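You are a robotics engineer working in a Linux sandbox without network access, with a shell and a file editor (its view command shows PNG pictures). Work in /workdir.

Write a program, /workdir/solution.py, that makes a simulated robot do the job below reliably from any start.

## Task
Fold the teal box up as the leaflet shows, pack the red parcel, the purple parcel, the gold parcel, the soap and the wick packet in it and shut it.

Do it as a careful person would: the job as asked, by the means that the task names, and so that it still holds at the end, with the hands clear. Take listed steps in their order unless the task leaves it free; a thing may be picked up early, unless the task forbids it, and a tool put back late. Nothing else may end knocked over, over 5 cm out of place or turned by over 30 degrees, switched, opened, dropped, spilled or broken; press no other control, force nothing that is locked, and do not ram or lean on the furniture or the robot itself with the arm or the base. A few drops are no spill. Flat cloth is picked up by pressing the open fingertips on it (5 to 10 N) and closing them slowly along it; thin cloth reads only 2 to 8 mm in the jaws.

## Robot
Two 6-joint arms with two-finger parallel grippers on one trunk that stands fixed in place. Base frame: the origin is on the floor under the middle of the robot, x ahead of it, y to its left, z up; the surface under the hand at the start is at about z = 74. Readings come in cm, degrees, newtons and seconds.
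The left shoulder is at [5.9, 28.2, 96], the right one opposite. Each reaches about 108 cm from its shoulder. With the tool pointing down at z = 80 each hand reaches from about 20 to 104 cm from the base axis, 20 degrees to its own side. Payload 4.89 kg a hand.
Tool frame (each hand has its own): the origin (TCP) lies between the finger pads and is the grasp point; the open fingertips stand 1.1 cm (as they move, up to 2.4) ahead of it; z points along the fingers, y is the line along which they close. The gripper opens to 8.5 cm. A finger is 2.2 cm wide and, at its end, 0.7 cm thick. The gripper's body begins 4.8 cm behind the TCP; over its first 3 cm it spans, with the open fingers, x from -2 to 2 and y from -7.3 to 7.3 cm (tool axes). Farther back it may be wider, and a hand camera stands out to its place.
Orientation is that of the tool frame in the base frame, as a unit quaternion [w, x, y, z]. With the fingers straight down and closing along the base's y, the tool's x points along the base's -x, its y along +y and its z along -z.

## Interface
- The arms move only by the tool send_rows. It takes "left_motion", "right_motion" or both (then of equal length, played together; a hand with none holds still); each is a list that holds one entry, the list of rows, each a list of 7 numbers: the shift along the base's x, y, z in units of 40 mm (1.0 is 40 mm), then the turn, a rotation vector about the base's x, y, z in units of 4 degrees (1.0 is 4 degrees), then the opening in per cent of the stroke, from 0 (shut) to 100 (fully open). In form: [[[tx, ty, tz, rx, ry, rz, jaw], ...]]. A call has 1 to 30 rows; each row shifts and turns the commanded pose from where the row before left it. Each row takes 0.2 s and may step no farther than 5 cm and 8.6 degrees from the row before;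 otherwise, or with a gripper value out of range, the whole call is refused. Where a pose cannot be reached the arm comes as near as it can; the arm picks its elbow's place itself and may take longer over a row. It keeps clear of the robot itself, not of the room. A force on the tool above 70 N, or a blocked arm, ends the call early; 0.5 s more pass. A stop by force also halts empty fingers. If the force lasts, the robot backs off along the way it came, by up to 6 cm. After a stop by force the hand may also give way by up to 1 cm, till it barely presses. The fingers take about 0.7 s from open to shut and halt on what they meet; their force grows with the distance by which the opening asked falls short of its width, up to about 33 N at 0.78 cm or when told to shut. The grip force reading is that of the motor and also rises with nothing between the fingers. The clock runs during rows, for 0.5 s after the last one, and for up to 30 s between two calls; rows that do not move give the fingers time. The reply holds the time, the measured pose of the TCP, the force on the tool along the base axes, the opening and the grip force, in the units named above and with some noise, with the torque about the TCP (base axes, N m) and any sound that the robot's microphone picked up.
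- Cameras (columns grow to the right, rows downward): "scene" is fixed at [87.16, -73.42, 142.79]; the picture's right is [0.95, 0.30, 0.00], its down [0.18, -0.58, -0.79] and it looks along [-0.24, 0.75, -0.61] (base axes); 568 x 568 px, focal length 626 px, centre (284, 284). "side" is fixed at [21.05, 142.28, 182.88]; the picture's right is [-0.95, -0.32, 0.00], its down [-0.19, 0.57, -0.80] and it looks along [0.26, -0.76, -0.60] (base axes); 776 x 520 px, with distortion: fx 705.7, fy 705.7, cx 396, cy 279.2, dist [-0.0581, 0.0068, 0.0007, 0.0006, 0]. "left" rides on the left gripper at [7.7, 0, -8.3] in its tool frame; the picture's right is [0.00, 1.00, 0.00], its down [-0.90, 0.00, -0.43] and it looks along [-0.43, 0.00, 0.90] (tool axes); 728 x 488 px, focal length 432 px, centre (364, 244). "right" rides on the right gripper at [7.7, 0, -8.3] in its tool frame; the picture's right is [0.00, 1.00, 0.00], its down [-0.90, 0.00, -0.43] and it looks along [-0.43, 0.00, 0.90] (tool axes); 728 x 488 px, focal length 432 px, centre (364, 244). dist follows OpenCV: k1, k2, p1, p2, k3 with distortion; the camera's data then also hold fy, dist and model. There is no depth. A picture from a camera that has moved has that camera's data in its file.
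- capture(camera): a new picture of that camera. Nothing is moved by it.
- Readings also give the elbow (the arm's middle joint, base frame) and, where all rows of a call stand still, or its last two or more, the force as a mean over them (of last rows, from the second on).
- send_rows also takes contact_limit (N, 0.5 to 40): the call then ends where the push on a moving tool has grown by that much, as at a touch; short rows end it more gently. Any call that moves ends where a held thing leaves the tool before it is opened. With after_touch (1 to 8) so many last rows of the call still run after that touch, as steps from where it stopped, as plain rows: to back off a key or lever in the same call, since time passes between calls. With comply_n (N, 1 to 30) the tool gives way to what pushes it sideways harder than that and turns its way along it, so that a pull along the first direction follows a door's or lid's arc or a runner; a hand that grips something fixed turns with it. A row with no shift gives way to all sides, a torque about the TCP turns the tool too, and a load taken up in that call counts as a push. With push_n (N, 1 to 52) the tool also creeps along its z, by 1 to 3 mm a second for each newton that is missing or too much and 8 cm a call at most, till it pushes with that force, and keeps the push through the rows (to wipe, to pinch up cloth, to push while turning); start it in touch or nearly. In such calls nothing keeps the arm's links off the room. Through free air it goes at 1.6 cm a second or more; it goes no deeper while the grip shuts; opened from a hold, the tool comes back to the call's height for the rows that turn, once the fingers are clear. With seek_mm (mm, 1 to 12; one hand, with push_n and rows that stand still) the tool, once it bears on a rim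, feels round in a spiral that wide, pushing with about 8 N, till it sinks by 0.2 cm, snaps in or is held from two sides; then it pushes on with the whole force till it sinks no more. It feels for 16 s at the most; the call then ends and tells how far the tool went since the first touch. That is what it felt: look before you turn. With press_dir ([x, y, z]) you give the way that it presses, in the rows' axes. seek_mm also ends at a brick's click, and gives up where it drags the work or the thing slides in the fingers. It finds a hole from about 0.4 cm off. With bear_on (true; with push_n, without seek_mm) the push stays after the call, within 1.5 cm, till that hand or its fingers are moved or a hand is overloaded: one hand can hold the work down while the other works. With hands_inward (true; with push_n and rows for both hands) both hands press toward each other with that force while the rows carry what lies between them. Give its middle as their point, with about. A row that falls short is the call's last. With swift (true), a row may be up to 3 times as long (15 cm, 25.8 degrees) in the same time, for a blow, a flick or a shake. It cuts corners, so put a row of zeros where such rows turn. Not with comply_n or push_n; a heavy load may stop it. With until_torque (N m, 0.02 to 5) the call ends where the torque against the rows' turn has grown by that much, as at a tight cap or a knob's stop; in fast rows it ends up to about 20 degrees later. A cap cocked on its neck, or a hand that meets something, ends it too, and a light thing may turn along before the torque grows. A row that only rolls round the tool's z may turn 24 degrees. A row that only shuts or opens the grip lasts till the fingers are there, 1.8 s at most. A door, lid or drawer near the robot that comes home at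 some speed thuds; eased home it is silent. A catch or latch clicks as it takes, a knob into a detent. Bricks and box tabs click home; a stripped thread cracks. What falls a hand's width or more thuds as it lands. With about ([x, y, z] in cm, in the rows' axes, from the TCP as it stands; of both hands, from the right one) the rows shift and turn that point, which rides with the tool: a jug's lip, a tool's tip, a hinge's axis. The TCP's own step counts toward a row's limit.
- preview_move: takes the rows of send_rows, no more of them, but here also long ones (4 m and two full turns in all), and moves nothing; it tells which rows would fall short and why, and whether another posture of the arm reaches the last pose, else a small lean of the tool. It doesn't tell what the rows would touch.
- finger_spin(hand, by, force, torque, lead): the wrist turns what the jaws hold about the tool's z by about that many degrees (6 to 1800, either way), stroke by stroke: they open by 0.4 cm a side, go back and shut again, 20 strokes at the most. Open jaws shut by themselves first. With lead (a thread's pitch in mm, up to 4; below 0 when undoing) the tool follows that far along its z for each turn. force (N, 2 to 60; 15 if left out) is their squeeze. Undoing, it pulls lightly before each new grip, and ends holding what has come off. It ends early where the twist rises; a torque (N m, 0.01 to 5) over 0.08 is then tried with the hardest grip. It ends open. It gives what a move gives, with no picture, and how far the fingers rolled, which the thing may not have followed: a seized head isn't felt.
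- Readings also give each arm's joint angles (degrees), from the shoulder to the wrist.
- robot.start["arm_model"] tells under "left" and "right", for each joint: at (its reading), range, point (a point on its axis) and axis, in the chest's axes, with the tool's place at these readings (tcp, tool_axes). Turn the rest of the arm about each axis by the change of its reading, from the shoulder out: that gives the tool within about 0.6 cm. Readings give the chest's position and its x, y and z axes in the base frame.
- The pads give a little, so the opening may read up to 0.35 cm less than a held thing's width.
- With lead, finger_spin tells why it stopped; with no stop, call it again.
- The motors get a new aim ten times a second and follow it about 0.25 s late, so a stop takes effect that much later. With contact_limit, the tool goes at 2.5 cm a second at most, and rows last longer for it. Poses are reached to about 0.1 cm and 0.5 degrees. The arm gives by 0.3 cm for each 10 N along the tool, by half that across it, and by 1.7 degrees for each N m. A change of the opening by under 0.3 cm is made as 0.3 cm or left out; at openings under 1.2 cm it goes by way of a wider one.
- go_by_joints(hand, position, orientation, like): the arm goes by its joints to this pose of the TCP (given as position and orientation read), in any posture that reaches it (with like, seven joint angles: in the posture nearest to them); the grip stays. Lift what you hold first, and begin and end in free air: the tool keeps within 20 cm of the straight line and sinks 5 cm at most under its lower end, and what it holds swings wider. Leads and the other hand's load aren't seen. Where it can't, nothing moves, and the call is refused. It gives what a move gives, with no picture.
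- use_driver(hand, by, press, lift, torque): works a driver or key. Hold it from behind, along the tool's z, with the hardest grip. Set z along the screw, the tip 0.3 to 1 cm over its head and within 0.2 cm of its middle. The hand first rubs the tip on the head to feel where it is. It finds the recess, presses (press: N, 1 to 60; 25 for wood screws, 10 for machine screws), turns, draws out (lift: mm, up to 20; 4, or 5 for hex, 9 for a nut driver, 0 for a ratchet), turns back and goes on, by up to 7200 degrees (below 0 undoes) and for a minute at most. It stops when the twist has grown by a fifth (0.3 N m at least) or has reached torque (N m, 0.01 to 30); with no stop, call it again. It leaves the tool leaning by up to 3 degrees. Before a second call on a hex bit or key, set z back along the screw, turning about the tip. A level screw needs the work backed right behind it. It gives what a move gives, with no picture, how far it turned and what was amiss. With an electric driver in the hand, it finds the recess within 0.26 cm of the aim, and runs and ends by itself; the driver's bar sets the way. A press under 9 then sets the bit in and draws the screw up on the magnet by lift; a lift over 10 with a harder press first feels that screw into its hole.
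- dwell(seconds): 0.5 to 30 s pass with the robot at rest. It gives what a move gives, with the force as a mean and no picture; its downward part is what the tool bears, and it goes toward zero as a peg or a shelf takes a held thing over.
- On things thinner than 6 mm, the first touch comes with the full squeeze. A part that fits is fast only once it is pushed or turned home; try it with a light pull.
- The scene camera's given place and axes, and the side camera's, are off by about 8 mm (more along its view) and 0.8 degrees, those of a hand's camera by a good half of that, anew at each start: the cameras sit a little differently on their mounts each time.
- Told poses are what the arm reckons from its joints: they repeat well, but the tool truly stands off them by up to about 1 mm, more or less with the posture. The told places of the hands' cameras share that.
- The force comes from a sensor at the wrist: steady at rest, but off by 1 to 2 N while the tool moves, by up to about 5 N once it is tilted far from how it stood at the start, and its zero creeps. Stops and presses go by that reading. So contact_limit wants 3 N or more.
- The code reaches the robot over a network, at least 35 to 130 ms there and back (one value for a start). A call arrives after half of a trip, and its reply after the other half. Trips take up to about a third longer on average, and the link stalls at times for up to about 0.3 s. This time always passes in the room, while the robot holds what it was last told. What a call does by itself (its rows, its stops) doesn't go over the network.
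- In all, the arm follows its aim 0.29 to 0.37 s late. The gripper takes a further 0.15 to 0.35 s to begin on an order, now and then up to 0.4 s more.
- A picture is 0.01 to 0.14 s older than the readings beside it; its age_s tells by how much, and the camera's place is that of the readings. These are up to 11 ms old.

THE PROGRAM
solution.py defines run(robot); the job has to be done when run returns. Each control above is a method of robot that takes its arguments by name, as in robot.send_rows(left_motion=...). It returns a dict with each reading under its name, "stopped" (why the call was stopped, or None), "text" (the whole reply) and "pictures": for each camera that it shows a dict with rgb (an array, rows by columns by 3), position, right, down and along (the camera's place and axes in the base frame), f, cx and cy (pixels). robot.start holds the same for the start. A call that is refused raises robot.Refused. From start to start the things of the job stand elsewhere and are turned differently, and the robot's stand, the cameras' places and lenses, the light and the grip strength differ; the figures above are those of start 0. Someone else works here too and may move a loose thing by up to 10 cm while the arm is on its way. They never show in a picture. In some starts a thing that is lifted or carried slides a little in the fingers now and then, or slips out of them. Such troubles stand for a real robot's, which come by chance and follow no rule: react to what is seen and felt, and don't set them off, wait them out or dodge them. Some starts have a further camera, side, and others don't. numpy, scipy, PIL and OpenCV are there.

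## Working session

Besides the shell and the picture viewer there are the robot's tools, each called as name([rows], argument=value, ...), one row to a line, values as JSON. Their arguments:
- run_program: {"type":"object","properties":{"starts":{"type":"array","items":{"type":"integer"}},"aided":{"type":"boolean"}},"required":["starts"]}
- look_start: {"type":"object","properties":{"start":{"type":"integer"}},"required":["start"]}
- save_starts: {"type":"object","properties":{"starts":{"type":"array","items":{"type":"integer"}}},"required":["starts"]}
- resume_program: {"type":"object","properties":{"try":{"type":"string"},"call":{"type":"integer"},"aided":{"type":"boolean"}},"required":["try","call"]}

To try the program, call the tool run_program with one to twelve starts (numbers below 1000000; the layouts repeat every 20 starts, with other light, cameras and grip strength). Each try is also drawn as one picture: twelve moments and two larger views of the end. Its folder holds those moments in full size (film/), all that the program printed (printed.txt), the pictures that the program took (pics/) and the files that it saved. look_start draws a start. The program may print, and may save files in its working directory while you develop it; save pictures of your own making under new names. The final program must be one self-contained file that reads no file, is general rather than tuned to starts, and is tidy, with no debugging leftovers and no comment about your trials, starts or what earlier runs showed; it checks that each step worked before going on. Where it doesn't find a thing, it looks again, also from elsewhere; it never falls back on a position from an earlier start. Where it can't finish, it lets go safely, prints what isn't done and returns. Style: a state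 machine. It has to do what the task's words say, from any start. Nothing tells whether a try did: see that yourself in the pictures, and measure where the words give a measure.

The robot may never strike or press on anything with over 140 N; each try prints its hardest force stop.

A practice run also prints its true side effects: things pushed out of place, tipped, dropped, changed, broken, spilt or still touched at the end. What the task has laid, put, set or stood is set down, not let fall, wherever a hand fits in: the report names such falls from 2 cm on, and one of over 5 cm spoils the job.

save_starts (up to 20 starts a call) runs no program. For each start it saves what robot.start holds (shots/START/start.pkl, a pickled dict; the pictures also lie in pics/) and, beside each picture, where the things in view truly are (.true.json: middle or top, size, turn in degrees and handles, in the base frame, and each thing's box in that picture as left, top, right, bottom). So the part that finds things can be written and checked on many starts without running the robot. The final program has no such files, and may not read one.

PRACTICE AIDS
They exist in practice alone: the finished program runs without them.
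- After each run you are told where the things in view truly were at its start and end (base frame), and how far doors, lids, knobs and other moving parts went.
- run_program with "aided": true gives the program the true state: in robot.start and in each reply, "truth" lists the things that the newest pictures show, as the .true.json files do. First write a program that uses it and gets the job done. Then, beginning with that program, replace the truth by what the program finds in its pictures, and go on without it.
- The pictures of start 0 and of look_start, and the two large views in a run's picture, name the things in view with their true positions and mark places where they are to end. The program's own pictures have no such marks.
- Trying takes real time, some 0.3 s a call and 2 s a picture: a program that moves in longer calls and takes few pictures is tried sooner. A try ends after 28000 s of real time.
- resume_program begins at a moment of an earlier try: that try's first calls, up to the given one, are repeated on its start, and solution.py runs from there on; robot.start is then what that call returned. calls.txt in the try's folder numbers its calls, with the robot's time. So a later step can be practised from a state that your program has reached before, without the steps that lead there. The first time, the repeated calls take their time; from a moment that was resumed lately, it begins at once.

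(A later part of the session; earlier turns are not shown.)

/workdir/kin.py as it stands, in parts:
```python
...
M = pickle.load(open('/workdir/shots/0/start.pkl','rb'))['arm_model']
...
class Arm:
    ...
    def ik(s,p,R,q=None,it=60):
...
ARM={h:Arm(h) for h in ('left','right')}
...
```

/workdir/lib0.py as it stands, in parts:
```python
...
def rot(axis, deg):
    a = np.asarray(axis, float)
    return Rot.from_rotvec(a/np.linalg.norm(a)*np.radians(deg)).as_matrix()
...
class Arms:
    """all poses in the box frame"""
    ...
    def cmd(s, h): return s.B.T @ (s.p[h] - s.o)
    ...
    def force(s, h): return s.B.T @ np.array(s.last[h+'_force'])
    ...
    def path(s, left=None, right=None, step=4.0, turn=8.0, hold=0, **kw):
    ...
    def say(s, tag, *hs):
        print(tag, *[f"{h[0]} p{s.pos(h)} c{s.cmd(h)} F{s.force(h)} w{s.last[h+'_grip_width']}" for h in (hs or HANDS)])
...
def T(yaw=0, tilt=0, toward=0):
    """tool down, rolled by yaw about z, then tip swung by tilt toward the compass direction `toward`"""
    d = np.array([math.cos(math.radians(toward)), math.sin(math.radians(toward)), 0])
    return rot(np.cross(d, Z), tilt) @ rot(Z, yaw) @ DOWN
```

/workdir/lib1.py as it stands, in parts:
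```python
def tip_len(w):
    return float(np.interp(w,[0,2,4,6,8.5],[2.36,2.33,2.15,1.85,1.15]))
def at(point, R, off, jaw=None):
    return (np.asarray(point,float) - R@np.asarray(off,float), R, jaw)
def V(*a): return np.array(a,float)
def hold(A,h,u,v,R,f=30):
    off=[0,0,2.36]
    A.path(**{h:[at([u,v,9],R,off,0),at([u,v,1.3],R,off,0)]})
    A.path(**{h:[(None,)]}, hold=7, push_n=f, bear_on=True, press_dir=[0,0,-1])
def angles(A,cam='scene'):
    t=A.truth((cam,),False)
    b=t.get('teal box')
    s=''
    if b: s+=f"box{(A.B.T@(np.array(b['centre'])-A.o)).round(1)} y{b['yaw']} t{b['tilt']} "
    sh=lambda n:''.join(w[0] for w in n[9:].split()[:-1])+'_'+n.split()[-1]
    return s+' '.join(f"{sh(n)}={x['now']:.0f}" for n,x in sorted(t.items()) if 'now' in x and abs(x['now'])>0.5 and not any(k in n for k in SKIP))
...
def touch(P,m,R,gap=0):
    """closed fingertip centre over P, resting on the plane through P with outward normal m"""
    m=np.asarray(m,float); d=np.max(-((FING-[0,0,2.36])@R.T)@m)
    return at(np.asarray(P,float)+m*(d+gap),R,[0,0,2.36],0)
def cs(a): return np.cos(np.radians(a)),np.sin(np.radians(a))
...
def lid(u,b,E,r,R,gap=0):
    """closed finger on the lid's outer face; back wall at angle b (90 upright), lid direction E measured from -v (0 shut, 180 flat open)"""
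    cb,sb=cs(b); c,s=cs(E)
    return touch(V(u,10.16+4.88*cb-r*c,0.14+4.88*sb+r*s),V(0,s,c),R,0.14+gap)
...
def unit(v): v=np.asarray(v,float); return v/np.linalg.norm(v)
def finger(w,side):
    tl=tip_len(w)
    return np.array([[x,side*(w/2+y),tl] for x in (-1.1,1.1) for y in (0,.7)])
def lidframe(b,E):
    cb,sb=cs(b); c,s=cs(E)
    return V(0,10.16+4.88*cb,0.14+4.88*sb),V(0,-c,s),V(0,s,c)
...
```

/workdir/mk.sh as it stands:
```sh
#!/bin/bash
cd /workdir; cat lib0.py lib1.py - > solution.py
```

resume_program(try="026_start1", call=150, aided=true)

```text
start 1: the program ran to its end; ended at 476 s after 39 calls; force stops 0; side effects: gift red broken; gift purple broken; gift gold broken; picture: runs/028_start1/film.png
truly, at the start (base frame, cm): teal box middle [65.1, -3.3, 74.1], turned 1.0 degrees; red parcel middle [58.5, -38.3, 75.7], turned -74.0 degrees; teal box inside top [65.1, -3.1, 74.3], turned 1.0 degrees; purple parcel middle [76.4, -32.8, 75.7], turned -113.0 degrees; gold parcel middle [68.7, 54.3, 75.7], turned -157.0 degrees; soap middle [87.5, -40.4, 75.5], turned 32.0 degrees; wick packet middle [83.3, 38.5, 75.5], turned 47.0 degrees; teal box inner wall middle [65.5, -21.4, 74.1], turned to 0.0 degrees (shut 90.0, open 0.0); teal box left front ear middle [50.8, -16.4, 74.1], turned to 0.0 degrees (shut 90.0, open 0.0); teal box wall top middle [65.5, -18.7, 74.1], turned to -0.0 degrees (shut 90.0, open 0.0); teal box front wall middle [65.4, -15.9, 74.1], turned to -0.0 degrees (shut 90.0, open 0.0); teal box lid middle [64.5, 21.5, 74.1], turned to 0.0 degrees (shut 90.0, open 0.0); teal box left lid wing middle [50.8, 21.5, 74.1], turned to 0.0 degrees (shut 90.0, open 0.0); teal box lid flap middle [64.2,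 33.1, 74.1], turned to 0.0 degrees (shut 90.0, open 0.0); teal box back wall middle [64.8, 9.4, 74.1], turned to -0.0 degrees (shut 90.0, open 0.0); teal box left back ear middle [50.2, 9.0, 74.1], turned to 0.0 degrees (shut 90.0, open 0.0)
truly, at the end (base frame, cm): teal box middle [64.2, -3.8, 74.1], turned -1.0 degrees; red parcel middle [57.2, -0.8, 76.0], turned 89.0 degrees; purple parcel middle [64.3, -1.0, 76.0], turned -91.0 degrees; gold parcel middle [71.1, -1.1, 76.0], turned -91.0 degrees; soap middle [68.6, -9.0, 75.8], turned 179.0 degrees; wick packet middle [59.5, -9.0, 75.8], turned -1.0 degrees; teal box lid flap middle [64.8, 24.2, 89.9], turned to 103.0 degrees (shut 90.0, open 0.0); teal box wall top middle [64.0, -13.7, 79.0], turned to 94.7 degrees (shut 90.0, open 0.0); teal box front wall middle [64.0, -14.0, 76.6], turned to 89.5 degrees (shut 90.0, open 0.0); teal box lid middle [64.6, 18.0, 82.8], turned to -0.7 degrees (shut 90.0, open 0.0); teal box inner wall middle [64.0, -13.3, 76.6], turned to 84.4 degrees (shut 90.0, open 0.0); teal box right lid wing middle [75.9, 16.9, 84.6], turned to 101.7 degrees (shut 90.0, open 0.0); teal box left lid wing middle [51.3, 17.9, 83.9], turned to 34.2 degrees (shut 90.0, open 0.0); teal box right side middle [76.3, -4.1, 76.6], turned to 89.8 degrees (shut 90.0, open 0.0); teal box left side middle [52.0, -3.6, 76.6], turned to 89.9 degrees (shut 90.0, open 0.0); teal box back wall middle [64.4, 8.3, 75.6], turned to 37.0 degrees (shut 90.0, open 0.0)
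truly, parts that move: teal box inner wall turns from 90 (shut) to 0 (open) degrees: 0 at the start, 0 to 84.4 on the way, 84.4 at the end; teal box left front ear turns from 90 (shut) to 0 (open) degrees: 0 at the start, 0 to 0 on the way, 0 at the end; teal box wall top turns from 90 (shut) to 0 (open) degrees: -0 at the start, -0 to 94.7 on the way, 94.7 at the end; teal box front wall turns from 90 (shut) to 0 (open) degrees: -0 at the start, -0 to 89.5 on the way, 89.5 at the end; teal box lid turns from 90 (shut) to 0 (open) degrees: 0 at the start, -0.7 to 0.5 on the way, -0.7 at the end; teal box left lid wing turns from 90 (shut) to 0 (open) degrees: 0 at the start, 0 to 34.2 on the way, 34.2 at the end; teal box lid flap turns from 90 (shut) to 0 (open) degrees: 0 at the start, 0 to 103 on the way, 103 at the end; teal box back wall turns from 90 (shut) to 0 (open) degrees: -0 at the start, -0 to 45 on the way, 37 at the end
lifted r p[ -5.14 -34.53  14.  ] c[ -5.1  -34.59  14.  ] F[-0.69 -0.31 -0.9 ] w2.59
[-0.84, -0.2, -0.46] 35.5
STOP stopped in row 1 (right hand): the force on the tool changed by as much as was asked; the commanded pose now lies on the row's line, as far along as the tool got [-0.3, 0.3, 0.2] [-0.7, -0.7, 2.2]
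down r p[-7.    2.82  4.34] c[-7.    2.82  4.34] F[-0.69 -0.71  2.2 ] w2.4
[-0.52, -0.55, 1.23]
lifted r p[ 12.68 -28.75  14.  ] c[ 12.7  -28.78  14.  ] F[-0.39 -0.31 -0.4 ] w3.32
[-0.71, -0.33, -0.36] 35.7
STOP stopped in row 1 (right hand): the force on the tool changed by as much as was asked; the commanded pose now lies on the row's line, as far along as the tool got [-0.1, 0.0, 0.3] [-0.5, -0.9, 1.6]
down r p[0.01 2.78 4.35] c[0.01 2.78 4.35] F[-0.48 -0.91  1.6 ] w3.32
[-0.5, -0.93, 1.05]
lifted l p[ 3.48 58.17 27.95] c[ 3.49 58.17 28.  ] F[-0.2  0.2 -0.5] w3.21
[-0.48, 0.1, -0.17] 35.1
STOP stopped in row 1 (left hand): the force on the tool changed by as much as was asked; the commanded pose now lies on the row's line, as far along as the tool got [-0.5, 0.2, 1.4] [-0.4, -0.2, 0.4]
down l p[6.93 2.84 4.31] c[6.93 2.84 4.31] F[-0.5   0.19  1.4 ] w3.21
[-0.55, 0.07, 0.57]
lifted r p[ 23.89 -36.15  13.99] c[ 23.94 -36.19  14.  ] F[-0.2 -0.2 -0.8] w6.48
[-0.59, -0.15, -0.55] 43.7
STOP stopped in row 1 (right hand): the force on the tool changed by as much as was asked; the commanded pose now lies on the row's line, as far along as the tool got [0.1, -0.2, 0.3] [-0.2, 0.1, 1.4]
down r p[ 4.52 -5.15  3.45] c[ 4.52 -5.15  3.45] F[-0.2  0.1  1.4] w6.48
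[-0.35, -0.04, 1.11]
lifted l p[18.32 42.59 28.02] c[18.36 42.63 28.  ] F[-0.21  0.4   0.2 ] w6.21
[-0.2, 0.12, 0.38] 41.0
STOP stopped in row 1 (left hand): the force on the tool changed by as much as was asked; the commanded pose now lies on the row's line, as far along as the tool got [-0.2, -0.1, 1.6] [-0.2, -0.7, -0.1]
down l p[-4.5  -5.23  3.46] c[-4.5  -5.23  3.46] F[-0.2 -0.1  1.6] w6.24
[-0.11, 0.01, 0.63]
box[0.  0.  0.1] y-1.0 t0 b_wall=37 ll_wing=34 l_side=90 _lid=-1 l_flap=103 rl_wing=102 r_side=90
```

```bash
cd /workdir
tail -1 runs/028_start1/calls.txt
cat >> lib1.py <<'E'
def fork(b,E,x,d,th,pitch,w,s=-1):
    """jaws astride wing s (-1 near), wing folded th; fingertip centre at (x,d)"""
    H,xh,nh=lidframe(b,E); c,sn=cs(pitch)
    R=np.c_[[0,sn,c],[1,0,0],[0,c,-sn]]
    Q=rot(np.cross(-nh,s*X),90-th+1e-9)
    return at(H+s*11.84*X+xh*x+Q@(-nh*d),Q@R,[0,0,tip_len(w)],w/8.5*100)
E
./mk.sh <<'E'
SKIP=('front','ear')
def run(robot):
    A = Arms(robot, [64.2,-3.8,74.], -1.0)
    def log(tag,cam='scene'): print(tag,A.force('left'),A.force('right'),angles(A,cam))
    R=T(-90,10,-90)
    A.path(left=[([0,38,26],R,0),lid(0,25,155,18,R,1.5)])
    A.path(left=[lid(0,b,E,r,R) for b,E,r in ((35,145,18),(50,122,17.5),(70,98,16.5),(85,80,15),(90,70,14),(90,62,14))],step=1.2,hold=2); log('62')
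    A.path(right=[fork(90,62,19,12,45,20,4),fork(90,62,15,6,45,20,4),fork(90,62,14,1.6,45,20,4)],step=2,hold=2); log('astride')
    A.path(right=[fork(90,62,14,1.6,45,20,0.4)],hold=6); log('shut'); A.say('r','right')
    A.path(right=[fork(90,62,14,1.6,t,20,0.4) for t in (55,65,75,85,93)],turn=4,hold=2); log('turned')
    for E,p in ((55,16),(48,12),(42,8),(36,4)):
        A.path(left=[lid(0,90,E,14,R)],right=[fork(90,E,14,1.6,93,p,0.4)],step=0.5,hold=2); log(E)
    A.path(right=[fork(90,36,14,1.6,90,4,2)],hold=4); log('open')
    A.path(right=[(A.cmd('right')+[0,-14,0],),(A.cmd('right')+[0,-22,6],)],step=2); log('away')
    for E in (20,10,0,-2):
        A.path(left=[lid(0,90,E,14,R)],step=0.6,hold=2); log(E)
    A.path(left=[lid(0,90,0,14,R,g) for g in (1,)],step=0.4,hold=2); log('up1')
    A.path(left=[lid(0,90,0,14,R,g) for g in (9,)],step=0.8,hold=2); log('up6')
    robot.dwell(seconds=10); log('end')
E
```

```text
189 475.6 s capture
```

resume_program(try="028_start1", call=189, aided=true)

```text
start 1: the program ran to its end; ended at 539 s after 36 calls; force stops 0; side effects: gift red broken; gift purple broken; gift gold broken; gift pack lid is still touched; picture: runs/029_start1/film.png
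truly, at the start (base frame, cm): teal box middle [65.1, -3.3, 74.1], turned 1.0 degrees; red parcel middle [58.5, -38.3, 75.7], turned -74.0 degrees; teal box inside top [65.1, -3.1, 74.3], turned 1.0 degrees; purple parcel middle [76.4, -32.8, 75.7], turned -113.0 degrees; gold parcel middle [68.7, 54.3, 75.7], turned -157.0 degrees; soap middle [87.5, -40.4, 75.5], turned 32.0 degrees; wick packet middle [83.3, 38.5, 75.5], turned 47.0 degrees; teal box inner wall middle [65.5, -21.4, 74.1], turned to 0.0 degrees (shut 90.0, open 0.0); teal box left front ear middle [50.8, -16.4, 74.1], turned to 0.0 degrees (shut 90.0, open 0.0); teal box wall top middle [65.5, -18.7, 74.1], turned to -0.0 degrees (shut 90.0, open 0.0); teal box front wall middle [65.4, -15.9, 74.1], turned to -0.0 degrees (shut 90.0, open 0.0); teal box lid middle [64.5, 21.5, 74.1], turned to 0.0 degrees (shut 90.0, open 0.0); teal box left lid wing middle [50.8, 21.5, 74.1], turned to 0.0 degrees (shut 90.0, open 0.0); teal box lid flap middle [64.2, 33.1, 74.1], turned to 0.0 degrees (shut 90.0, open 0.0); teal box back wall middle [64.8, 9.4, 74.1], turned to -0.0 degrees (shut 90.0, open 0.0); teal box left back ear middle [50.2, 9.0, 74.1], turned to 0.0 degrees (shut 90.0, open 0.0)
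truly, at the end (base frame, cm): teal box middle [65.0, -4.8, 74.1], turned -1.0 degrees; red parcel middle [58.0, -1.7, 76.0], turned 89.0 degrees; purple parcel middle [65.0, -1.8, 76.0], turned -91.0 degrees; gold parcel middle [71.9, -1.9, 76.0], turned -91.0 degrees; soap middle [69.5, -9.9, 75.8], turned 180.0 degrees; wick packet middle [60.4, -10.0, 75.8], turned -1.0 degrees; teal box lid flap middle [64.9, -11.0, 87.4], turned to 102.6 degrees (shut 90.0, open 0.0); teal box lid middle [65.0, -2.2, 84.2], turned to 64.6 degrees (shut 90.0, open 0.0); teal box wall top middle [64.9, -14.7, 79.0], turned to 93.4 degrees (shut 90.0, open 0.0); teal box left lid wing middle [51.4, -2.2, 84.5], turned to -4.2 degrees (shut 90.0, open 0.0); teal box right lid wing middle [76.3, -3.7, 82.8], turned to 101.6 degrees (shut 90.0, open 0.0); teal box inner wall middle [64.9, -14.3, 76.6], turned to 85.8 degrees (shut 90.0, open 0.0); teal box front wall middle [64.9, -15.0, 76.6], turned to 89.4 degrees (shut 90.0, open 0.0); teal box left side middle [52.8, -4.6, 76.6], turned to 89.6 degrees (shut 90.0, open 0.0); teal box back wall middle [65.1, 5.6, 76.6], turned to 83.1 degrees (shut 90.0, open 0.0); teal box right side middle [77.2, -5.0, 76.6], turned to 89.7 degrees (shut 90.0, open 0.0)
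truly, parts that move: teal box inner wall turns from 90 (shut) to 0 (open) degrees: 0 at the start, 0 to 85.8 on the way, 85.8 at the end; teal box left front ear turns from 90 (shut) to 0 (open) degrees: 0 at the start, 0 to 0 on the way, 0 at the end; teal box wall top turns from 90 (shut) to 0 (open) degrees: -0 at the start, -0 to 94.7 on the way, 93.4 at the end; teal box front wall turns from 90 (shut) to 0 (open) degrees: -0 at the start, -0 to 89.5 on the way, 89.4 at the end; teal box lid turns from 90 (shut) to 0 (open) degrees: 0 at the start, -0.7 to 89.1 on the way, 64.6 at the end; teal box left lid wing turns from 90 (shut) to 0 (open) degrees: 0 at the start, -20.1 to 55.7 on the way, -4.2 at the end; teal box lid flap turns from 90 (shut) to 0 (open) degrees: 0 at the start, 0 to 103 on the way, 102.6 at the end; teal box back wall turns from 90 (shut) to 0 (open) degrees: -0 at the start, -0 to 90.9 on the way, 83.1 at the end
ing=34 l_side=90 _lid=26 l_flap=103 rl_wing=102 r_side=90 w_top=95
shut [0.1 0.2 0.6] [-0.68 -1.21  0.4 ] box[ 0.3 -0.4  0.1] y0.0 t0 b_wall=91 i_wall=84 ll_wing=42 l_side=90 _lid=25 l_flap=103 rl_wing=102 r_side=90 w_top=95
r r p[-15.52  -1.07  17.61] c[-14.09   0.78  17.87] F[-0.68 -1.21  0.4 ] w0.41
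turned [0.95 3.12 3.1 ] [-1.62 -4.73 -0.2 ] box[ 0.5 -0.5  0.1] y0.0 t0 b_wall=91 i_wall=84 ll_wing=56 l_side=90 _lid=24 l_flap=103 rl_wing=102 w_top=95
55 [1.73 4.03 3.5 ] [-1.43 -4.03 -0.4 ] box[ 0.6 -0.8  0.1] y-1.0 t0 b_wall=91 i_wall=84 ll_wing=53 l_side=90 _lid=31 l_flap=103 rl_wing=102 w_top=95
48 [1.93 3.83 4.6 ] [-2.54 -3.64 -0.5 ] box[ 0.6 -0.8  0.1] y-1.0 t0 b_wall=91 i_wall=84 ll_wing=52 l_side=90 _lid=38 l_flap=103 rl_wing=102 w_top=95
42 [2.72 4.55 5.6 ] [-3.22 -4.56  0.6 ] box[ 0.7 -0.9  0.2] y-1.0 t0 b_wall=91 i_wall=84 ll_wing=50 l_side=90 _lid=44 l_flap=103 rl_wing=102 w_top=95
36 [3.34 3.66 7.1 ] [-5.63 -4.1   0.2 ] box[ 0.8 -1.   0.1] y-1.0 t0 b_wall=91 i_wall=84 ll_wing=47 l_side=90 _lid=49 l_flap=103 rl_wing=102 w_top=95
open [-0.31  0.29  1.4 ] [-0.07 -1.7   0.  ] box[ 0.8 -1.   0.1] y-1.0 t0 b_wall=91 i_wall=84 ll_wing=35 l_side=90 _lid=51 l_flap=103 rl_wing=102 w_top=95
away [0.28 1.01 0.9 ] [-0.48 -1.31 -0.3 ] box[ 0.8 -1.   0.1] y-1.0 t0 b_wall=91 i_wall=84 ll_wing=35 l_side=90 _lid=51 l_flap=103 rl_wing=102 w_top=95
20 [0.48 1.01 2.2 ] [-0.08 -1.2  -0.3 ] box[ 0.8 -1.   0.1] y-1.0 t0 b_wall=91 i_wall=84 ll_wing=17 l_side=90 _lid=68 l_flap=103 rl_wing=102 r_side=90 w_top=95
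10 [0.1 0.2 2.6] [-0.07 -1.5  -0.3 ] box[ 0.8 -1.   0.1] y-1.0 t0 b_wall=91 i_wall=84 ll_wing=2 l_side=90 _lid=79 l_flap=103 rl_wing=102 r_side=90 w_top=95
0 [ 0.92 -1.08  3.5 ] [-0.08 -1.4  -0.3 ] box[ 0.8 -1.   0.1] y-1.0 t0 b_wall=91 i_wall=85 ll_wing=-20 l_side=90 _lid=89 l_flap=103 rl_wing=102 r_side=90 w_top=95
-2 [-1.42  0.88  6.9 ] [ 0.02 -1.4  -0.7 ] box[ 0.8 -1.   0.1] y-1.0 t0 b_wall=91 i_wall=85 ll_wing=-19 l_side=89 _lid=89 l_flap=103 rl_wing=102 r_side=90 w_top=94
up1 [-0.11  0.6   1.6 ] [-0.47 -1.51 -0.6 ] box[ 0.8 -1.   0.1] y-1.0 t0 b_wall=91 i_wall=86 ll_wing=-13 l_side=90 _lid=85 l_flap=103 rl_wing=102 r_side=90 w_top=93
up6 [-0.6   0.09  1.  ] [-0.17 -1.5  -0.2 ] box[ 0.8 -1.   0.1] y-1.0 t0 b_wall=83 i_wall=86 ll_wing=-4 l_side=90 _lid=65 l_flap=103 rl_wing=102 r_side=90 w_top=93
end [-0.6   0.09  1.  ] [-0.17 -1.5  -0.2 ] box[ 0.8 -1.   0.1] y-1.0 t0 b_wall=83 i_wall=86 ll_wing=-4 l_side=90 _lid=65 l_flap=103 rl_wing=102 r_side=90 w_top=93
```

```bash
cd /workdir; head -8 runs/029_start1/printed.txt | cut -c1-420; ls runs/029_start1/pics | head -3;  python3 tools.py last 3 0.75 '*scene.png' ; python3 - <<'E'
from PIL import Image
import glob
fs=sorted(glob.glob('/workdir/runs/029_start1/pics/*scene.png'))
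im=Image.new('RGB',(568*3,568))
for i,k in enumerate((0,1,3)): im.paste(Image.open(fs[k]),(568*i,0))
im.save('/workdir/tmp/s.png')
E
```

```text
62 [0.68 1.11 1.3 ] [-0.59 -0.31  0.9 ] box[ 0.  -0.2  0.1] y-1.0 t0 b_wall=91 i_wall=84 ll_wing=34 l_side=90 _lid=26 l_flap=103 rl_wing=102 r_side=90 w_top=95
   >> ['right hand out of reach, approached as far as the arm can: row 25 (row 25: joint 6 at its end (1 is at the shoulder); short by 0.9 cm and 1.0 degrees)']
astride [0.18 0.9  1.4 ] [ 0.23 -1.8  -0.9 ] box[ 0.  -0.2  0.1] y-1.0 t0 b_wall=91 i_wall=84 ll_wing=34 l_side=90 _lid=26 l_flap=103 rl_wing=102 r_side=90 w_top=95
shut [0.1 0.2 0.6] [-0.68 -1.21  0.4 ] box[ 0.3 -0.4  0.1] y0.0 t0 b_wall=91 i_wall=84 ll_wing=42 l_side=90 _lid=25 l_flap=103 rl_wing=102 r_side=90 w_top=95
r r p[-15.52  -1.07  17.61] c[-14.09   0.78  17.87] F[-0.68 -1.21  0.4 ] w0.41
turned [0.95 3.12 3.1 ] [-1.62 -4.73 -0.2 ] box[ 0.5 -0.5  0.1] y0.0 t0 b_wall=91 i_wall=84 ll_wing=56 l_side=90 _lid=24 l_flap=103 rl_wing=102 w_top=95
55 [1.73 4.03 3.5 ] [-1.43 -4.03 -0.4 ] box[ 0.6 -0.8  0.1] y-1.0 t0 b_wall=91 i_wall=84 ll_wing=53 l_side=90 _lid=31 l_flap=103 rl_wing=102 w_top=95
48 [1.93 3.83 4.6 ] [-2.54 -3.64 -0.5 ] box[ 0.6 -0.8  0.1] y-1.0 t0 b_wall=91 i_wall=84 ll_wing=52 l_side=90 _lid=38 l_flap=103 rl_wing=102 w_top=95
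241_side.json
241_side.png
246_scene.json
runs/029_start1 []Traceback (most recent call last):
  File "/workdir/tools.py", line 43, in <module>
    sheet(fs,'tmp/s.png',int(sys.argv[2]),float(sys.argv[3]))
    ~~~~~^^^^^^^^^^^^^^^^^^^^^^^^^^^^^^^^^^^^^^^^^^^^^^^^^^^^
  File "/workdir/tools.py", line 29, in sheet
    H=max(i.shape[0] for i in ims); W=max(i.shape[1] for i in ims)
ValueError: max() iterable argument is empty
```

View /workdir/tmp/s.png

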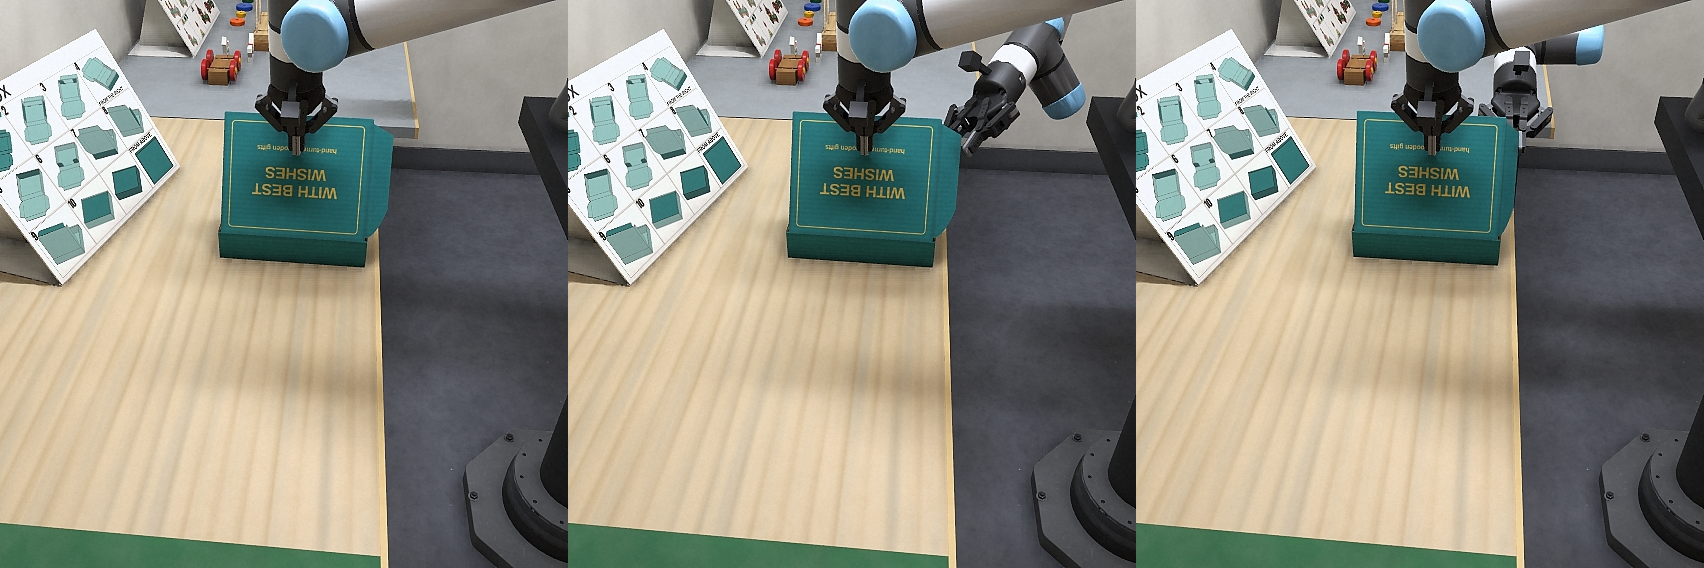

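```bash
cd /workdir; python3 - <<'E'
from kin import *
for h in M: print(h, M[h]['at'], M[h]['range'])
exec(open('/workdir/lib0.py').read()); exec(open('/workdir/lib1.py').read())
o=V(64.2,-3.8,74)
for th in (45,60,93):
  for pitch in (4,20,35,50):
    p,R,_=fork(90,62,14,1.6,th,pitch,0.4)
    q,e=ARM['right'].ik(o+p,R,it=200); print(th,pitch,np.degrees(q).round(),round(e,2))
E
cat tmp/lay.py | head -30; python3 tmp/lay.py | head -30
```

```text
left [0.5, 11.72, 0.0, 99.47, 111.23, 89.99, 0.5] [[-170.0, 170.0], [-95.0, 112.0], [0.0, 0.0], [2.0, 164.0], [-66.0, 273.0], [-170.0, 170.0], [-175.0, 175.0]]
right [1.46, 3.68, 0.0, 104.15, 107.73, 90.0, 1.48] [[-170.0, 170.0], [-95.0, 112.0], [0.0, 0.0], [2.0, 164.0], [-66.0, 273.0], [-170.0, 170.0], [-175.0, 175.0]]
45 4 [ 12.  46. 134. 256.  51. 175.] 5.52
45 20 [ 12.  31. 137. 222.  49. 175.] 0.67
45 35 [ 13.  19. 132. 188.  52. 166.] 0.0
45 50 [ 15.  14. 123. 158.  58. 158.] 0.0
60 4 [  5.  50. 129. 255.  31. 175.] 2.42
60 20 [  7.  33. 134. 215.  35. 159.] 0.01
60 35 [ 10.  20. 131. 181.  44. 146.] 0.0
60 50 [ 14.  15. 122. 155.  55. 141.] 0.0
93 4 [  1.  31. 123. 129.   4.  63.] 0.01
93 20 [  2.  27. 124. 152.  20.  89.] 0.0
93 35 [  6.  21. 122. 149.  35.  96.] 0.0
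93 50 [ 12.  17. 117. 143.  51. 102.] 0.0
import sys; sys.path.insert(0,'/workdir')
from kin import *
L=layouts()
for s,T in enumerate(L):
    b=T['teal box']; c=np.array(b['centre']); y=b['yaw']
    if abs(y)>90: y=(y+180+180)%360-180
    a=np.radians(y); B=np.array([[np.cos(a),np.sin(a)],[-np.sin(a),np.cos(a)]])
    f=lambda n:(lambda p:f"({p[0]:4.0f},{p[1]:4.0f})")(B@(np.array(T[n]['centre'])-c)[:2]) if n in T else '    -      '
    P=lambda u,v: c[:2]+B.T@[u,v]
    d=lambda p,h: np.hypot(p[0]-6,p[1]-42*h)
    print(f"{s:2d} c=({c[0]:.0f},{c[1]:4.0f}) yaw {y:3.0f}",*[f(n) for n in ('red parcel','purple parcel','soap','gold parcel','wick packet','leaflet')], 
      f"| Rside {d(P(18.5,-3),-1):.0f} Lside {d(P(18.5,3),1):.0f} LbackEar {d(P(14,16),1):.0f} Lwing {d(P(17.3,27),1):.0f} Rlid {d(P(0,20),-1):.0f} Rfloor {d(P(0,8),-1):.0f} Lfloor {d(P(0,-8),1):.0f}")
 0 c=(67,  -0) yaw  29 ( -32, -21) (   0, -29) ( -22, -21) (  13,  43) (  23,  30)     -       | Rside 92 Lside 81 LbackEar 69 Lwing 64 Rlid 78 Rfloor 75 Lfloor 81
 1 c=(65,  -3) yaw   1 (  -7, -35) (  11, -30) (  22, -37) (   5,  58) (  19,  41)     -       | Rside 86 Lside 88 LbackEar 78 Lwing 78 Rlid 83 Rfloor 75 Lfloor 80
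 2 c=(78, -24) yaw  10 ( -20, -26) (   7, -28) (  -9, -28) (  -5,  59) (  -6,  44)     -       | Rside 93 Lside 108 LbackEar 96 Lwing 92 Rlid 78 Rfloor 75 Lfloor 104
 3 c=(65, -19) yaw  -3 ( -10, -35) (   3, -30) (  25, -18) ( -13,  44) (   1,  51)     -       | Rside 80 Lside 98 LbackEar 87 Lwing 85 Rlid 74 Rfloor 67 Lfloor 90
 4 c=(71, -19) yaw   7 (  -8, -30) (   0, -29) (   8, -32) (  10,  52) (  -2,  51)     -       | Rside 87 Lside 100 LbackEar 88 Lwing 85 Rlid 76 Rfloor 71 Lfloor 96
 5 c=(72, -16) yaw -17 (  27, -12) (   4, -27) (  -4, -39) ( -25,  44) (   1,  51)     -       | Rside 84 Lside 104 LbackEar 96 Lwing 98 Rlid 85 Rfloor 76 Lfloor 91
 6 c=(59, -12) yaw   5 ( -15, -28) (  -2, -29) (   7, -29) (   2,  56) (  18,  46)     -       | Rside 77 Lside 87 LbackEar 76 Lwing 73 Rlid 72 Rfloor 65 Lfloor 83
 7 c=(59, -15) yaw  19 (   4, -28) ( -22, -24) (  -9, -37) (   1,  50) (  22,  25)     -       | Rside 77 Lside 84 LbackEar 71 Lwing 65 Rlid 65 Rfloor 61 Lfloor 85
 8 c=(68,  -7) yaw   9 ( -15, -34) (   3, -41) (  15, -36) (   2,  48) (  28,  49)     -       | Rside 88 Lside 91 LbackEar 80 Lwing 77 Rlid 81 Rfloor 75 Lfloor 85
 9 c=(61,   1) yaw   6 (  -2, -34) (  25, -36) ( -15, -38) (   2,  51) (  29,  38)     -       | Rside 85 Lside 81 LbackEar 71 Lwing 70 Rlid 82 Rfloor 75 Lfloor 74
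10 c=(74,  -3) yaw  16 ( -26, -32) (  -1, -34) (  17, -27) (  -0,  51) (  23,  47)     -       | Rside 96 Lside 92 LbackEar 81 Lwing 78 Rlid 85 Rfloor 80 Lfloor 88
11 c=(74,   6) yaw -15 (  -8, -30) (   7, -37) (  18, -22) ( -26,  34) ( -10,  48)     -       | Rside 94 Lside 94 LbackEar 89 Lwing 92 Rlid 99 Rfloor 89 Lfloor 79
12 c=(69,   1) yaw   5 ( -17, -40) (   6, -40) (  -5, -28) (   8,  54) (  17,  43)     -       | Rside 92 Lside 89 LbackEar 79 Lwing 79 Rlid 88 Rfloor 80 Lfloor 81
13 c=(68,  -8) yaw   5 ( -18, -26) (   8, -31) (  -3, -26) (  -9,  51) (   7,  54)     -       | Rside 87 Lside 92 LbackEar 82 Lwing 80 Rlid 81 Rfloor 74 Lfloor 86
14 c=(65, -13) yaw   9 ( -17, -30) (  -5, -31) (  21, -29) (   1,  54) (  18,  42)     -       | Rside 83 Lside 91 LbackEar 79 Lwing 76 Rlid 74 Rfloor 68 Lfloor 87
15 c=(66, -13) yaw -11 (  -4, -28) (   4, -38) (  23, -24) (   9,  46) ( -22,  31)     -       | Rside 81 Lside 96 LbackEar 87 Lwing 88 Rlid 80 Rfloor 72 Lfloor 85
16 c=(61, -21) yaw  -9 (  -2, -32) (   8, -29) (  19, -33) ( -19,  49) ( -16,  40)     -       | Rside 74 Lside 97 LbackEar 87 Lwing 85 Rlid 71 Rfloor 63 Lfloor 89
17 c=(62,  -1) yaw   7 ( -13, -29) (  -0, -30) (  16, -24) (  -2,  54) (  29,  33)     -       | Rside 85 Lside 83 LbackEar 73 Lwing 71 Rlid 81 Rfloor 74 Lfloor 76
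18 c=(58,  -3) yaw  26 ( -29, -23) ( -12, -32) (  -2, -30) (  20,  52) (  27,  36)     -       | Rside 82 Lside 76 LbackEar 63 Lwing 57 Rlid 71 Rfloor 67 Lfloor 76
19 c=(64, -18) yaw  20 (  -7, -32) (  15, -29) ( -15, -30) (  15,  51) (   4,  53)     -       | Rside 81 Lside 90 LbackEar 77 Lwing 71 Rlid 67 Rfloor 64 Lfloor 91
```

```bash
cd /workdir
sed -n 189,195p runs/029_start1/calls.txt
./mk.sh <<'E'
SKIP=('front','ear')
def run(robot):
    A = Arms(robot, [64.2,-4.0,74.], -1.0)
    def log(tag,cam='scene'): print(tag,A.force('left'),A.force('right'),angles(A,cam))
    R=T(-90,10,-90)
    A.path(right=[fork(90,62,19,12,55,32,4.5),fork(90,62,18,6,55,32,4.5),fork(90,62,15.3,1.6,55,32,4.5)],step=2,hold=2); log('astride')
    A.path(right=[fork(90,62,15.3,1.6,55,32,0.4)],hold=6); log('shut'); A.say('r','right')
    A.path(right=[fork(90,62,15.3,1.6,t,30,0.4) for t in (55,65,75,85,94)],turn=4,hold=2); log('turned')
    for E,p in ((55,26),(48,21),(42,17),(36,13)):
        A.path(left=[lid(0,90,E,14,R)],right=[fork(90,E,15.3,1.6,94,p,0.4)],step=0.5,hold=2); log(E)
    A.path(right=[fork(90,36,15.3,1.6,90,13,2)],hold=4); log('open')
    A.path(right=[(A.cmd('right')+[0,-14,0],),(A.cmd('right')+[0,-22,6],)],step=2); log('away')
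    for E in (20,10,0,-2):
        A.path(left=[lid(0,90,E,14,R)],step=0.6,hold=2); log(E)
    A.path(left=[lid(0,90,0,14,R,g) for g in (1,)],step=0.4,hold=2); log('up1')
    A.path(left=[lid(0,90,0,14,R,g) for g in (9,)],step=0.8,hold=2); log('up6')
    robot.dwell(seconds=10); log('end')
E
```

```text
189 476.3 s capture
190 481.3 s send_rows
191 487.9 s send_rows
192 489.4 s send_rows
193 489.5 s capture
194 495.2 s send_rows
195 495.2 s capture
```

resume_program(try="029_start1", call=193, aided=true)

```text
start 1: the program ran to its end; ended at 539 s after 32 calls; force stops 0; side effects: gift red broken; gift purple broken; gift gold broken; picture: runs/030_start1/film.png
truly, at the start (base frame, cm): teal box middle [65.1, -3.3, 74.1], turned 1.0 degrees; red parcel middle [58.5, -38.3, 75.7], turned -74.0 degrees; teal box inside top [65.1, -3.1, 74.3], turned 1.0 degrees; purple parcel middle [76.4, -32.8, 75.7], turned -113.0 degrees; gold parcel middle [68.7, 54.3, 75.7], turned -157.0 degrees; soap middle [87.5, -40.4, 75.5], turned 32.0 degrees; wick packet middle [83.3, 38.5, 75.5], turned 47.0 degrees; teal box inner wall middle [65.5, -21.4, 74.1], turned to 0.0 degrees (shut 90.0, open 0.0); teal box left front ear middle [50.8, -16.4, 74.1], turned to 0.0 degrees (shut 90.0, open 0.0); teal box wall top middle [65.5, -18.7, 74.1], turned to -0.0 degrees (shut 90.0, open 0.0); teal box front wall middle [65.4, -15.9, 74.1], turned to -0.0 degrees (shut 90.0, open 0.0); teal box lid middle [64.5, 21.5, 74.1], turned to 0.0 degrees (shut 90.0, open 0.0); teal box left lid wing middle [50.8, 21.5, 74.1], turned to 0.0 degrees (shut 90.0, open 0.0); teal box lid flap middle [64.2, 33.1, 74.1], turned to 0.0 degrees (shut 90.0, open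 0.0); teal box back wall middle [64.8, 9.4, 74.1], turned to -0.0 degrees (shut 90.0, open 0.0); teal box left back ear middle [50.2, 9.0, 74.1], turned to 0.0 degrees (shut 90.0, open 0.0)
truly, at the end (base frame, cm): teal box middle [64.7, -5.7, 74.1], turned -3.0 degrees; red parcel middle [57.9, -2.5, 76.0], turned 87.0 degrees; purple parcel middle [64.9, -2.8, 76.0], turned -92.0 degrees; gold parcel middle [71.9, -3.1, 76.0], turned -92.0 degrees; soap middle [69.2, -11.2, 75.8], turned 178.0 degrees; wick packet middle [60.0, -11.0, 75.8], turned -3.0 degrees; teal box lid middle [64.7, -5.3, 78.7], turned to 91.0 degrees (shut 90.0, open 0.0); teal box wall top middle [64.2, -15.6, 79.0], turned to 94.9 degrees (shut 90.0, open 0.0); teal box lid flap middle [64.3, -14.7, 76.4], turned to 96.5 degrees (shut 90.0, open 0.0); teal box inner wall middle [64.2, -15.2, 76.6], turned to 84.3 degrees (shut 90.0, open 0.0); teal box front wall middle [64.2, -15.9, 76.6], turned to 89.4 degrees (shut 90.0, open 0.0); teal box left lid wing middle [52.9, -5.0, 76.8], turned to 87.9 degrees (shut 90.0, open 0.0); teal box left side middle [52.6, -5.2, 76.6], turned to 89.9 degrees (shut 90.0, open 0.0); teal box right lid wing middle [76.0, -6.2, 76.8], turned to 101.6 degrees (shut 90.0, open 0.0); teal box back wall middle [65.2, 4.4, 76.6], turned to 91.1 degrees (shut 90.0, open 0.0); teal box right side middle [76.8, -6.3, 76.6], turned to 89.9 degrees (shut 90.0, open 0.0)
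truly, parts that move: teal box inner wall turns from 90 (shut) to 0 (open) degrees: 0 at the start, 0 to 84.5 on the way, 84.3 at the end; teal box left front ear turns from 90 (shut) to 0 (open) degrees: 0 at the start, 0 to 0 on the way, 0 at the end; teal box wall top turns from 90 (shut) to 0 (open) degrees: -0 at the start, -0 to 94.9 on the way, 94.9 at the end; teal box front wall turns from 90 (shut) to 0 (open) degrees: -0 at the start, -0 to 89.5 on the way, 89.4 at the end; teal box lid turns from 90 (shut) to 0 (open) degrees: 0 at the start, -0.7 to 91 on the way, 91 at the end; teal box left lid wing turns from 90 (shut) to 0 (open) degrees: 0 at the start, 0 to 88.2 on the way, 87.9 at the end; teal box lid flap turns from 90 (shut) to 0 (open) degrees: 0 at the start, 0 to 113.7 on the way, 96.5 at the end; teal box back wall turns from 90 (shut) to 0 (open) degrees: -0 at the start, -0 to 91.1 on the way, 91.1 at the end
lid=26 l_flap=103 rl_wing=102 r_side=90 w_top=95
shut [-0.62  1.39  1.4 ] [ 2.45 -2.76  0.1 ] box[ 0.5 -0.5  0.1] y-1.0 t0 b_wall=91 ll_wing=50 l_side=90 _lid=24 l_flap=103 rl_wing=102 r_side=90 w_top=95
r r p[-13.47  -0.09  19.17] c[-13.43   0.01  19.26] F[ 2.45 -2.76  0.1 ] w0.51
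turned [0.7  5.81 3.8 ] [-1.2  -5.82 -0.3 ] box[-0.1 -0.9  0.1] y-2.0 t0 b_wall=91 ll_wing=88 l_side=90 _lid=22 l_flap=103 rl_wing=102 r_side=90 w_top=95
55 [-0.41 12.19  6.8 ] [ -1.81 -10.93   0.5 ] box[ 0.  -1.3  0.1] y-2.0 t0 b_wall=91 i_wall=84 ll_wing=88 l_side=90 _lid=28 l_flap=104 rl_wing=102 w_top=95
48 [ 1.01 10.62  9.7 ] [ -3.21 -11.16   0.4 ] box[ 0.1 -1.4  0.1] y-3.0 t0 b_wall=91 i_wall=84 ll_wing=87 l_side=90 _lid=35 l_flap=104 rl_wing=102 w_top=95
42 [ 0.32 10.41 11.6 ] [ -1.99 -12.14   0.3 ] box[ 0.1 -1.4  0.1] y-3.0 t0 b_wall=91 i_wall=84 ll_wing=87 l_side=90 _lid=41 l_flap=105 rl_wing=102 w_top=95
36 [-0.49 10.89 14.3 ] [ -2.   -11.74   0.4 ] box[ 0.1 -1.4  0.1] y-3.0 t0 b_wall=91 i_wall=84 ll_wing=87 l_side=90 _lid=48 l_flap=106 rl_wing=102 w_top=95
open [ 4.9   5.69 11.4 ] [-4.62 -4.88 -7.7 ] box[ 0.5 -1.6  0.1] y-3.0 t0 b_wall=91 i_wall=84 ll_wing=87 l_side=90 _lid=48 l_flap=114 rl_wing=102 w_top=95
away [-0.11  0.8   1.4 ] [ 0.12 -1.4  -0.4 ] box[ 0.5 -1.7  0.1] y-3.0 t0 b_wall=91 i_wall=84 ll_wing=87 l_side=90 _lid=50 l_flap=95 rl_wing=102 w_top=95
20 [0.89 0.62 2.  ] [-0.08 -1.1  -0.3 ] box[ 0.5 -1.7  0.1] y-3.0 t0 b_wall=91 i_wall=84 ll_wing=88 l_side=90 _lid=67 l_flap=95 rl_wing=102 r_side=90 w_top=95
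10 [-1.55  2.57  7.9 ] [-0.08 -1.1  -0.6 ] box[ 0.5 -1.7  0.1] y-3.0 t0 b_wall=91 i_wall=84 ll_wing=88 l_side=90 _lid=77 l_flap=95 rl_wing=102 r_side=90 w_top=95
0 [-0.49 -0.61  1.3 ] [-0.17 -1.8   0.2 ] box[ 0.5 -1.7  0.1] y-3.0 t0 b_wall=91 i_wall=84 ll_wing=88 l_side=90 _lid=91 l_flap=96 rl_wing=102 r_side=90 w_top=95
-2 [-1.11  0.58  5.1 ] [-0.18 -1.3  -0.3 ] box[ 0.5 -1.7  0.1] y-3.0 t0 b_wall=91 i_wall=84 ll_wing=88 l_side=90 _lid=91 l_flap=96 rl_wing=102 r_side=90 w_top=95
up1 [ 0.1 -0.2  0.5] [-0.07 -1.5  -0.4 ] box[ 0.5 -1.7  0.1] y-3.0 t0 b_wall=91 i_wall=84 ll_wing=88 l_side=90 _lid=91 l_flap=96 rl_wing=102 r_side=90 w_top=95
up6 [-0.39 -0.61  0.4 ] [ 0.03 -1.5  -0.3 ] box[ 0.5 -1.7  0.1] y-3.0 t0 b_wall=91 i_wall=84 ll_wing=88 l_side=90 _lid=91 l_flap=96 rl_wing=102 r_side=90 w_top=95
end [-0.39 -0.61  0.4 ] [ 0.03 -1.5  -0.3 ] box[ 0.5 -1.7  0.1] y-3.0 t0 b_wall=91 i_wall=84 ll_wing=88 l_side=90 _lid=91 l_flap=96 rl_wing=102 r_side=90 w_top=95
```

```bash
cd /workdir
cat >> lib1.py <<'E'
def farR(E,du=3.5,dn=1.5,lean=15):
    _,xh,nh=lidframe(90,E); y=unit(du*X-dn*nh); c,s=cs(lean); z=V(0,-s,-c)
    y=unit(y-xh*(y@z)/(xh@z))
    return np.c_[np.cross(y,z),y,z]
def farstraddle(b,E,xA,uB,R,w,gap=0):
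    H,xh,nh=lidframe(b,E); sB=np.sign(R[0,1])
    FA=finger(w,-sB)@R.T; FB=finger(w,sB)@R.T
    n=0.14+gap-(FA@nh).min(); u=uB-FB[:,0].min(); x=xA-(FA@xh).mean()
    return (H+nh*n+X*u+xh*x,R,w/8.5*100)
def wing(E,x,r,th,R,s=-1):
    H,xh,nh=lidframe(90,E); c,sn=cs(th)
    return touch(H+s*11.84*X+xh*x+r*(s*X*c-nh*sn),s*X*sn+nh*c,R,0.14)
E
./mk.sh <<'E'
SKIP=('front','ear','inner')
def run(robot):
    A = Arms(robot, [64.2,-3.8,74.], -1.0)
    def log(tag,cam='scene'): print(tag,A.force('left'),A.force('right'),angles(A,cam))
    w=4.2; R=farR(62)
    A.path(left=[([10,38,26],R,50),farstraddle(25,155,18,13.2,R,w,1.5)])
    A.path(left=[farstraddle(b,E,x,13.2,R,w) for b,E,x in ((35,145,18),(50,122,17.5),(70,98,17),(85,80,16.5),(90,70,16.5),(90,62,16.5))],step=1.2)
    A.path(left=[farstraddle(90,62,16.5,11.98,R,w)],step=0.5,hold=2); log('62')
    RR=T(0,50,0)
    p=wing(62,14.5,3.0,10,RR)
    A.path(right=[(p[0]+[-6,0,4],RR,0),p],step=3)
    A.path(right=[wing(62,14.5,3.0,t,RR) for t in (25,40,55,70,85)],step=0.5,hold=2); log('85')
    A.path(right=[wing(62,14.5,3.0,t,RR) for t in (95,105)],step=0.5,hold=2); log('105')
    for E in (54,46,38):
        A.path(left=[farstraddle(90,E,16.5,11.98,farR(E),w)],right=[wing(E,14.5,3,105,RR)],step=0.5,hold=2); log(E)
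    A.path(right=[(A.cmd('right')+[-3,0,0],),(A.cmd('right')+[-8,-15,6],)],step=1.5); log('away')
    R=T(-90,10,-90)
    A.path(left=[farstraddle(90,37,16.5,13,farR(38),w),farstraddle(90,35,15,12,R,w),lid(5,90,32,14,R),lid(0,90,30,14,R)],step=0.7,hold=1); log('mid')
    for E in (20,10,5,-2):
        A.path(left=[lid(0,90,E,14,R)],step=0.6,hold=6); log(E); print(A.last.get('left_mean force'))
    A.path(left=[lid(0,90,0,14,R,g) for g in (9,)],step=0.8,hold=6); log('up6'); print(A.last.get('left_mean force'))
    robot.dwell(seconds=20); log('end')
E
python3 - <<'E'
exec(open('/workdir/lib0.py').read()); exec(open('/workdir/lib1.py').read())
for E in (62,38):
    R=farR(E); print(R)
    p=farstraddle(90,E,16.5,11.98,R,4.2)[0]; H,xh,nh=lidframe(90,E); sB=np.sign(R[0,1])
    for s in (-sB,sB):
        F=finger(4.2,s)@R.T+p-H; print(np.c_[F[:,0],F@xh,F@nh].round(1).tolist())
E
```

```text
[[ 0.51  0.86  0.  ]
 [ 0.83 -0.49 -0.26]
 [-0.22  0.13 -0.97]]
[[8.4, 17.3, 0.1], [7.8, 17.0, 0.4], [9.5, 16.0, 1.5], [8.9, 15.7, 1.8]]
[[12.0, 18.7, -1.4], [12.6, 19.0, -1.7], [13.1, 17.4, -0.0], [13.7, 17.7, -0.3]]
[[ 0.74  0.67  0.  ]
 [ 0.65 -0.71 -0.26]
 [-0.17  0.19 -0.97]]
[[9.2, 17.4, 0.1], [8.7, 16.9, 0.3], [10.8, 16.1, 0.7], [10.3, 15.6, 0.9]]
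[[12.0, 20.3, -1.1], [12.5, 20.8, -1.3], [13.6, 18.9, -0.5], [14.1, 19.4, -0.7]]
```

```bash
cd /workdir; sed -i 's/(70,98,17),(85,80,16.5),(90,70,16.5),(90,62,16.5))/(70,98,16),(85,80,14.5),(90,70,14),(90,62,14))/; s/farstraddle(90,62,16.5,11.98/farstraddle(90,62,14,11.98/; s/farstraddle(90,E,16.5,11.98/farstraddle(90,E,13.5,11.98/; s/farstraddle(90,37,16.5,13,farR(38),w),farstraddle(90,35,15,12,R,w)/farstraddle(90,37,13.5,13,farR(38),w),farstraddle(90,35,14,12.5,R,w)/; s/(35,145,18),(50,122,17.5)/(35,145,17),(50,122,16.5)/' solution.py; tail -20 solution.py | head -8
```

```text
    A = Arms(robot, [64.2,-3.8,74.], -1.0)
    def log(tag,cam='scene'): print(tag,A.force('left'),A.force('right'),angles(A,cam))
    w=4.2; R=farR(62)
    A.path(left=[([10,38,26],R,50),farstraddle(25,155,18,13.2,R,w,1.5)])
    A.path(left=[farstraddle(b,E,x,13.2,R,w) for b,E,x in ((35,145,17),(50,122,16.5),(70,98,16),(85,80,14.5),(90,70,14),(90,62,14))],step=1.2)
    A.path(left=[farstraddle(90,62,14,11.98,R,w)],step=0.5,hold=2); log('62')
    RR=T(0,50,0)
    p=wing(62,14.5,3.0,10,RR)
```

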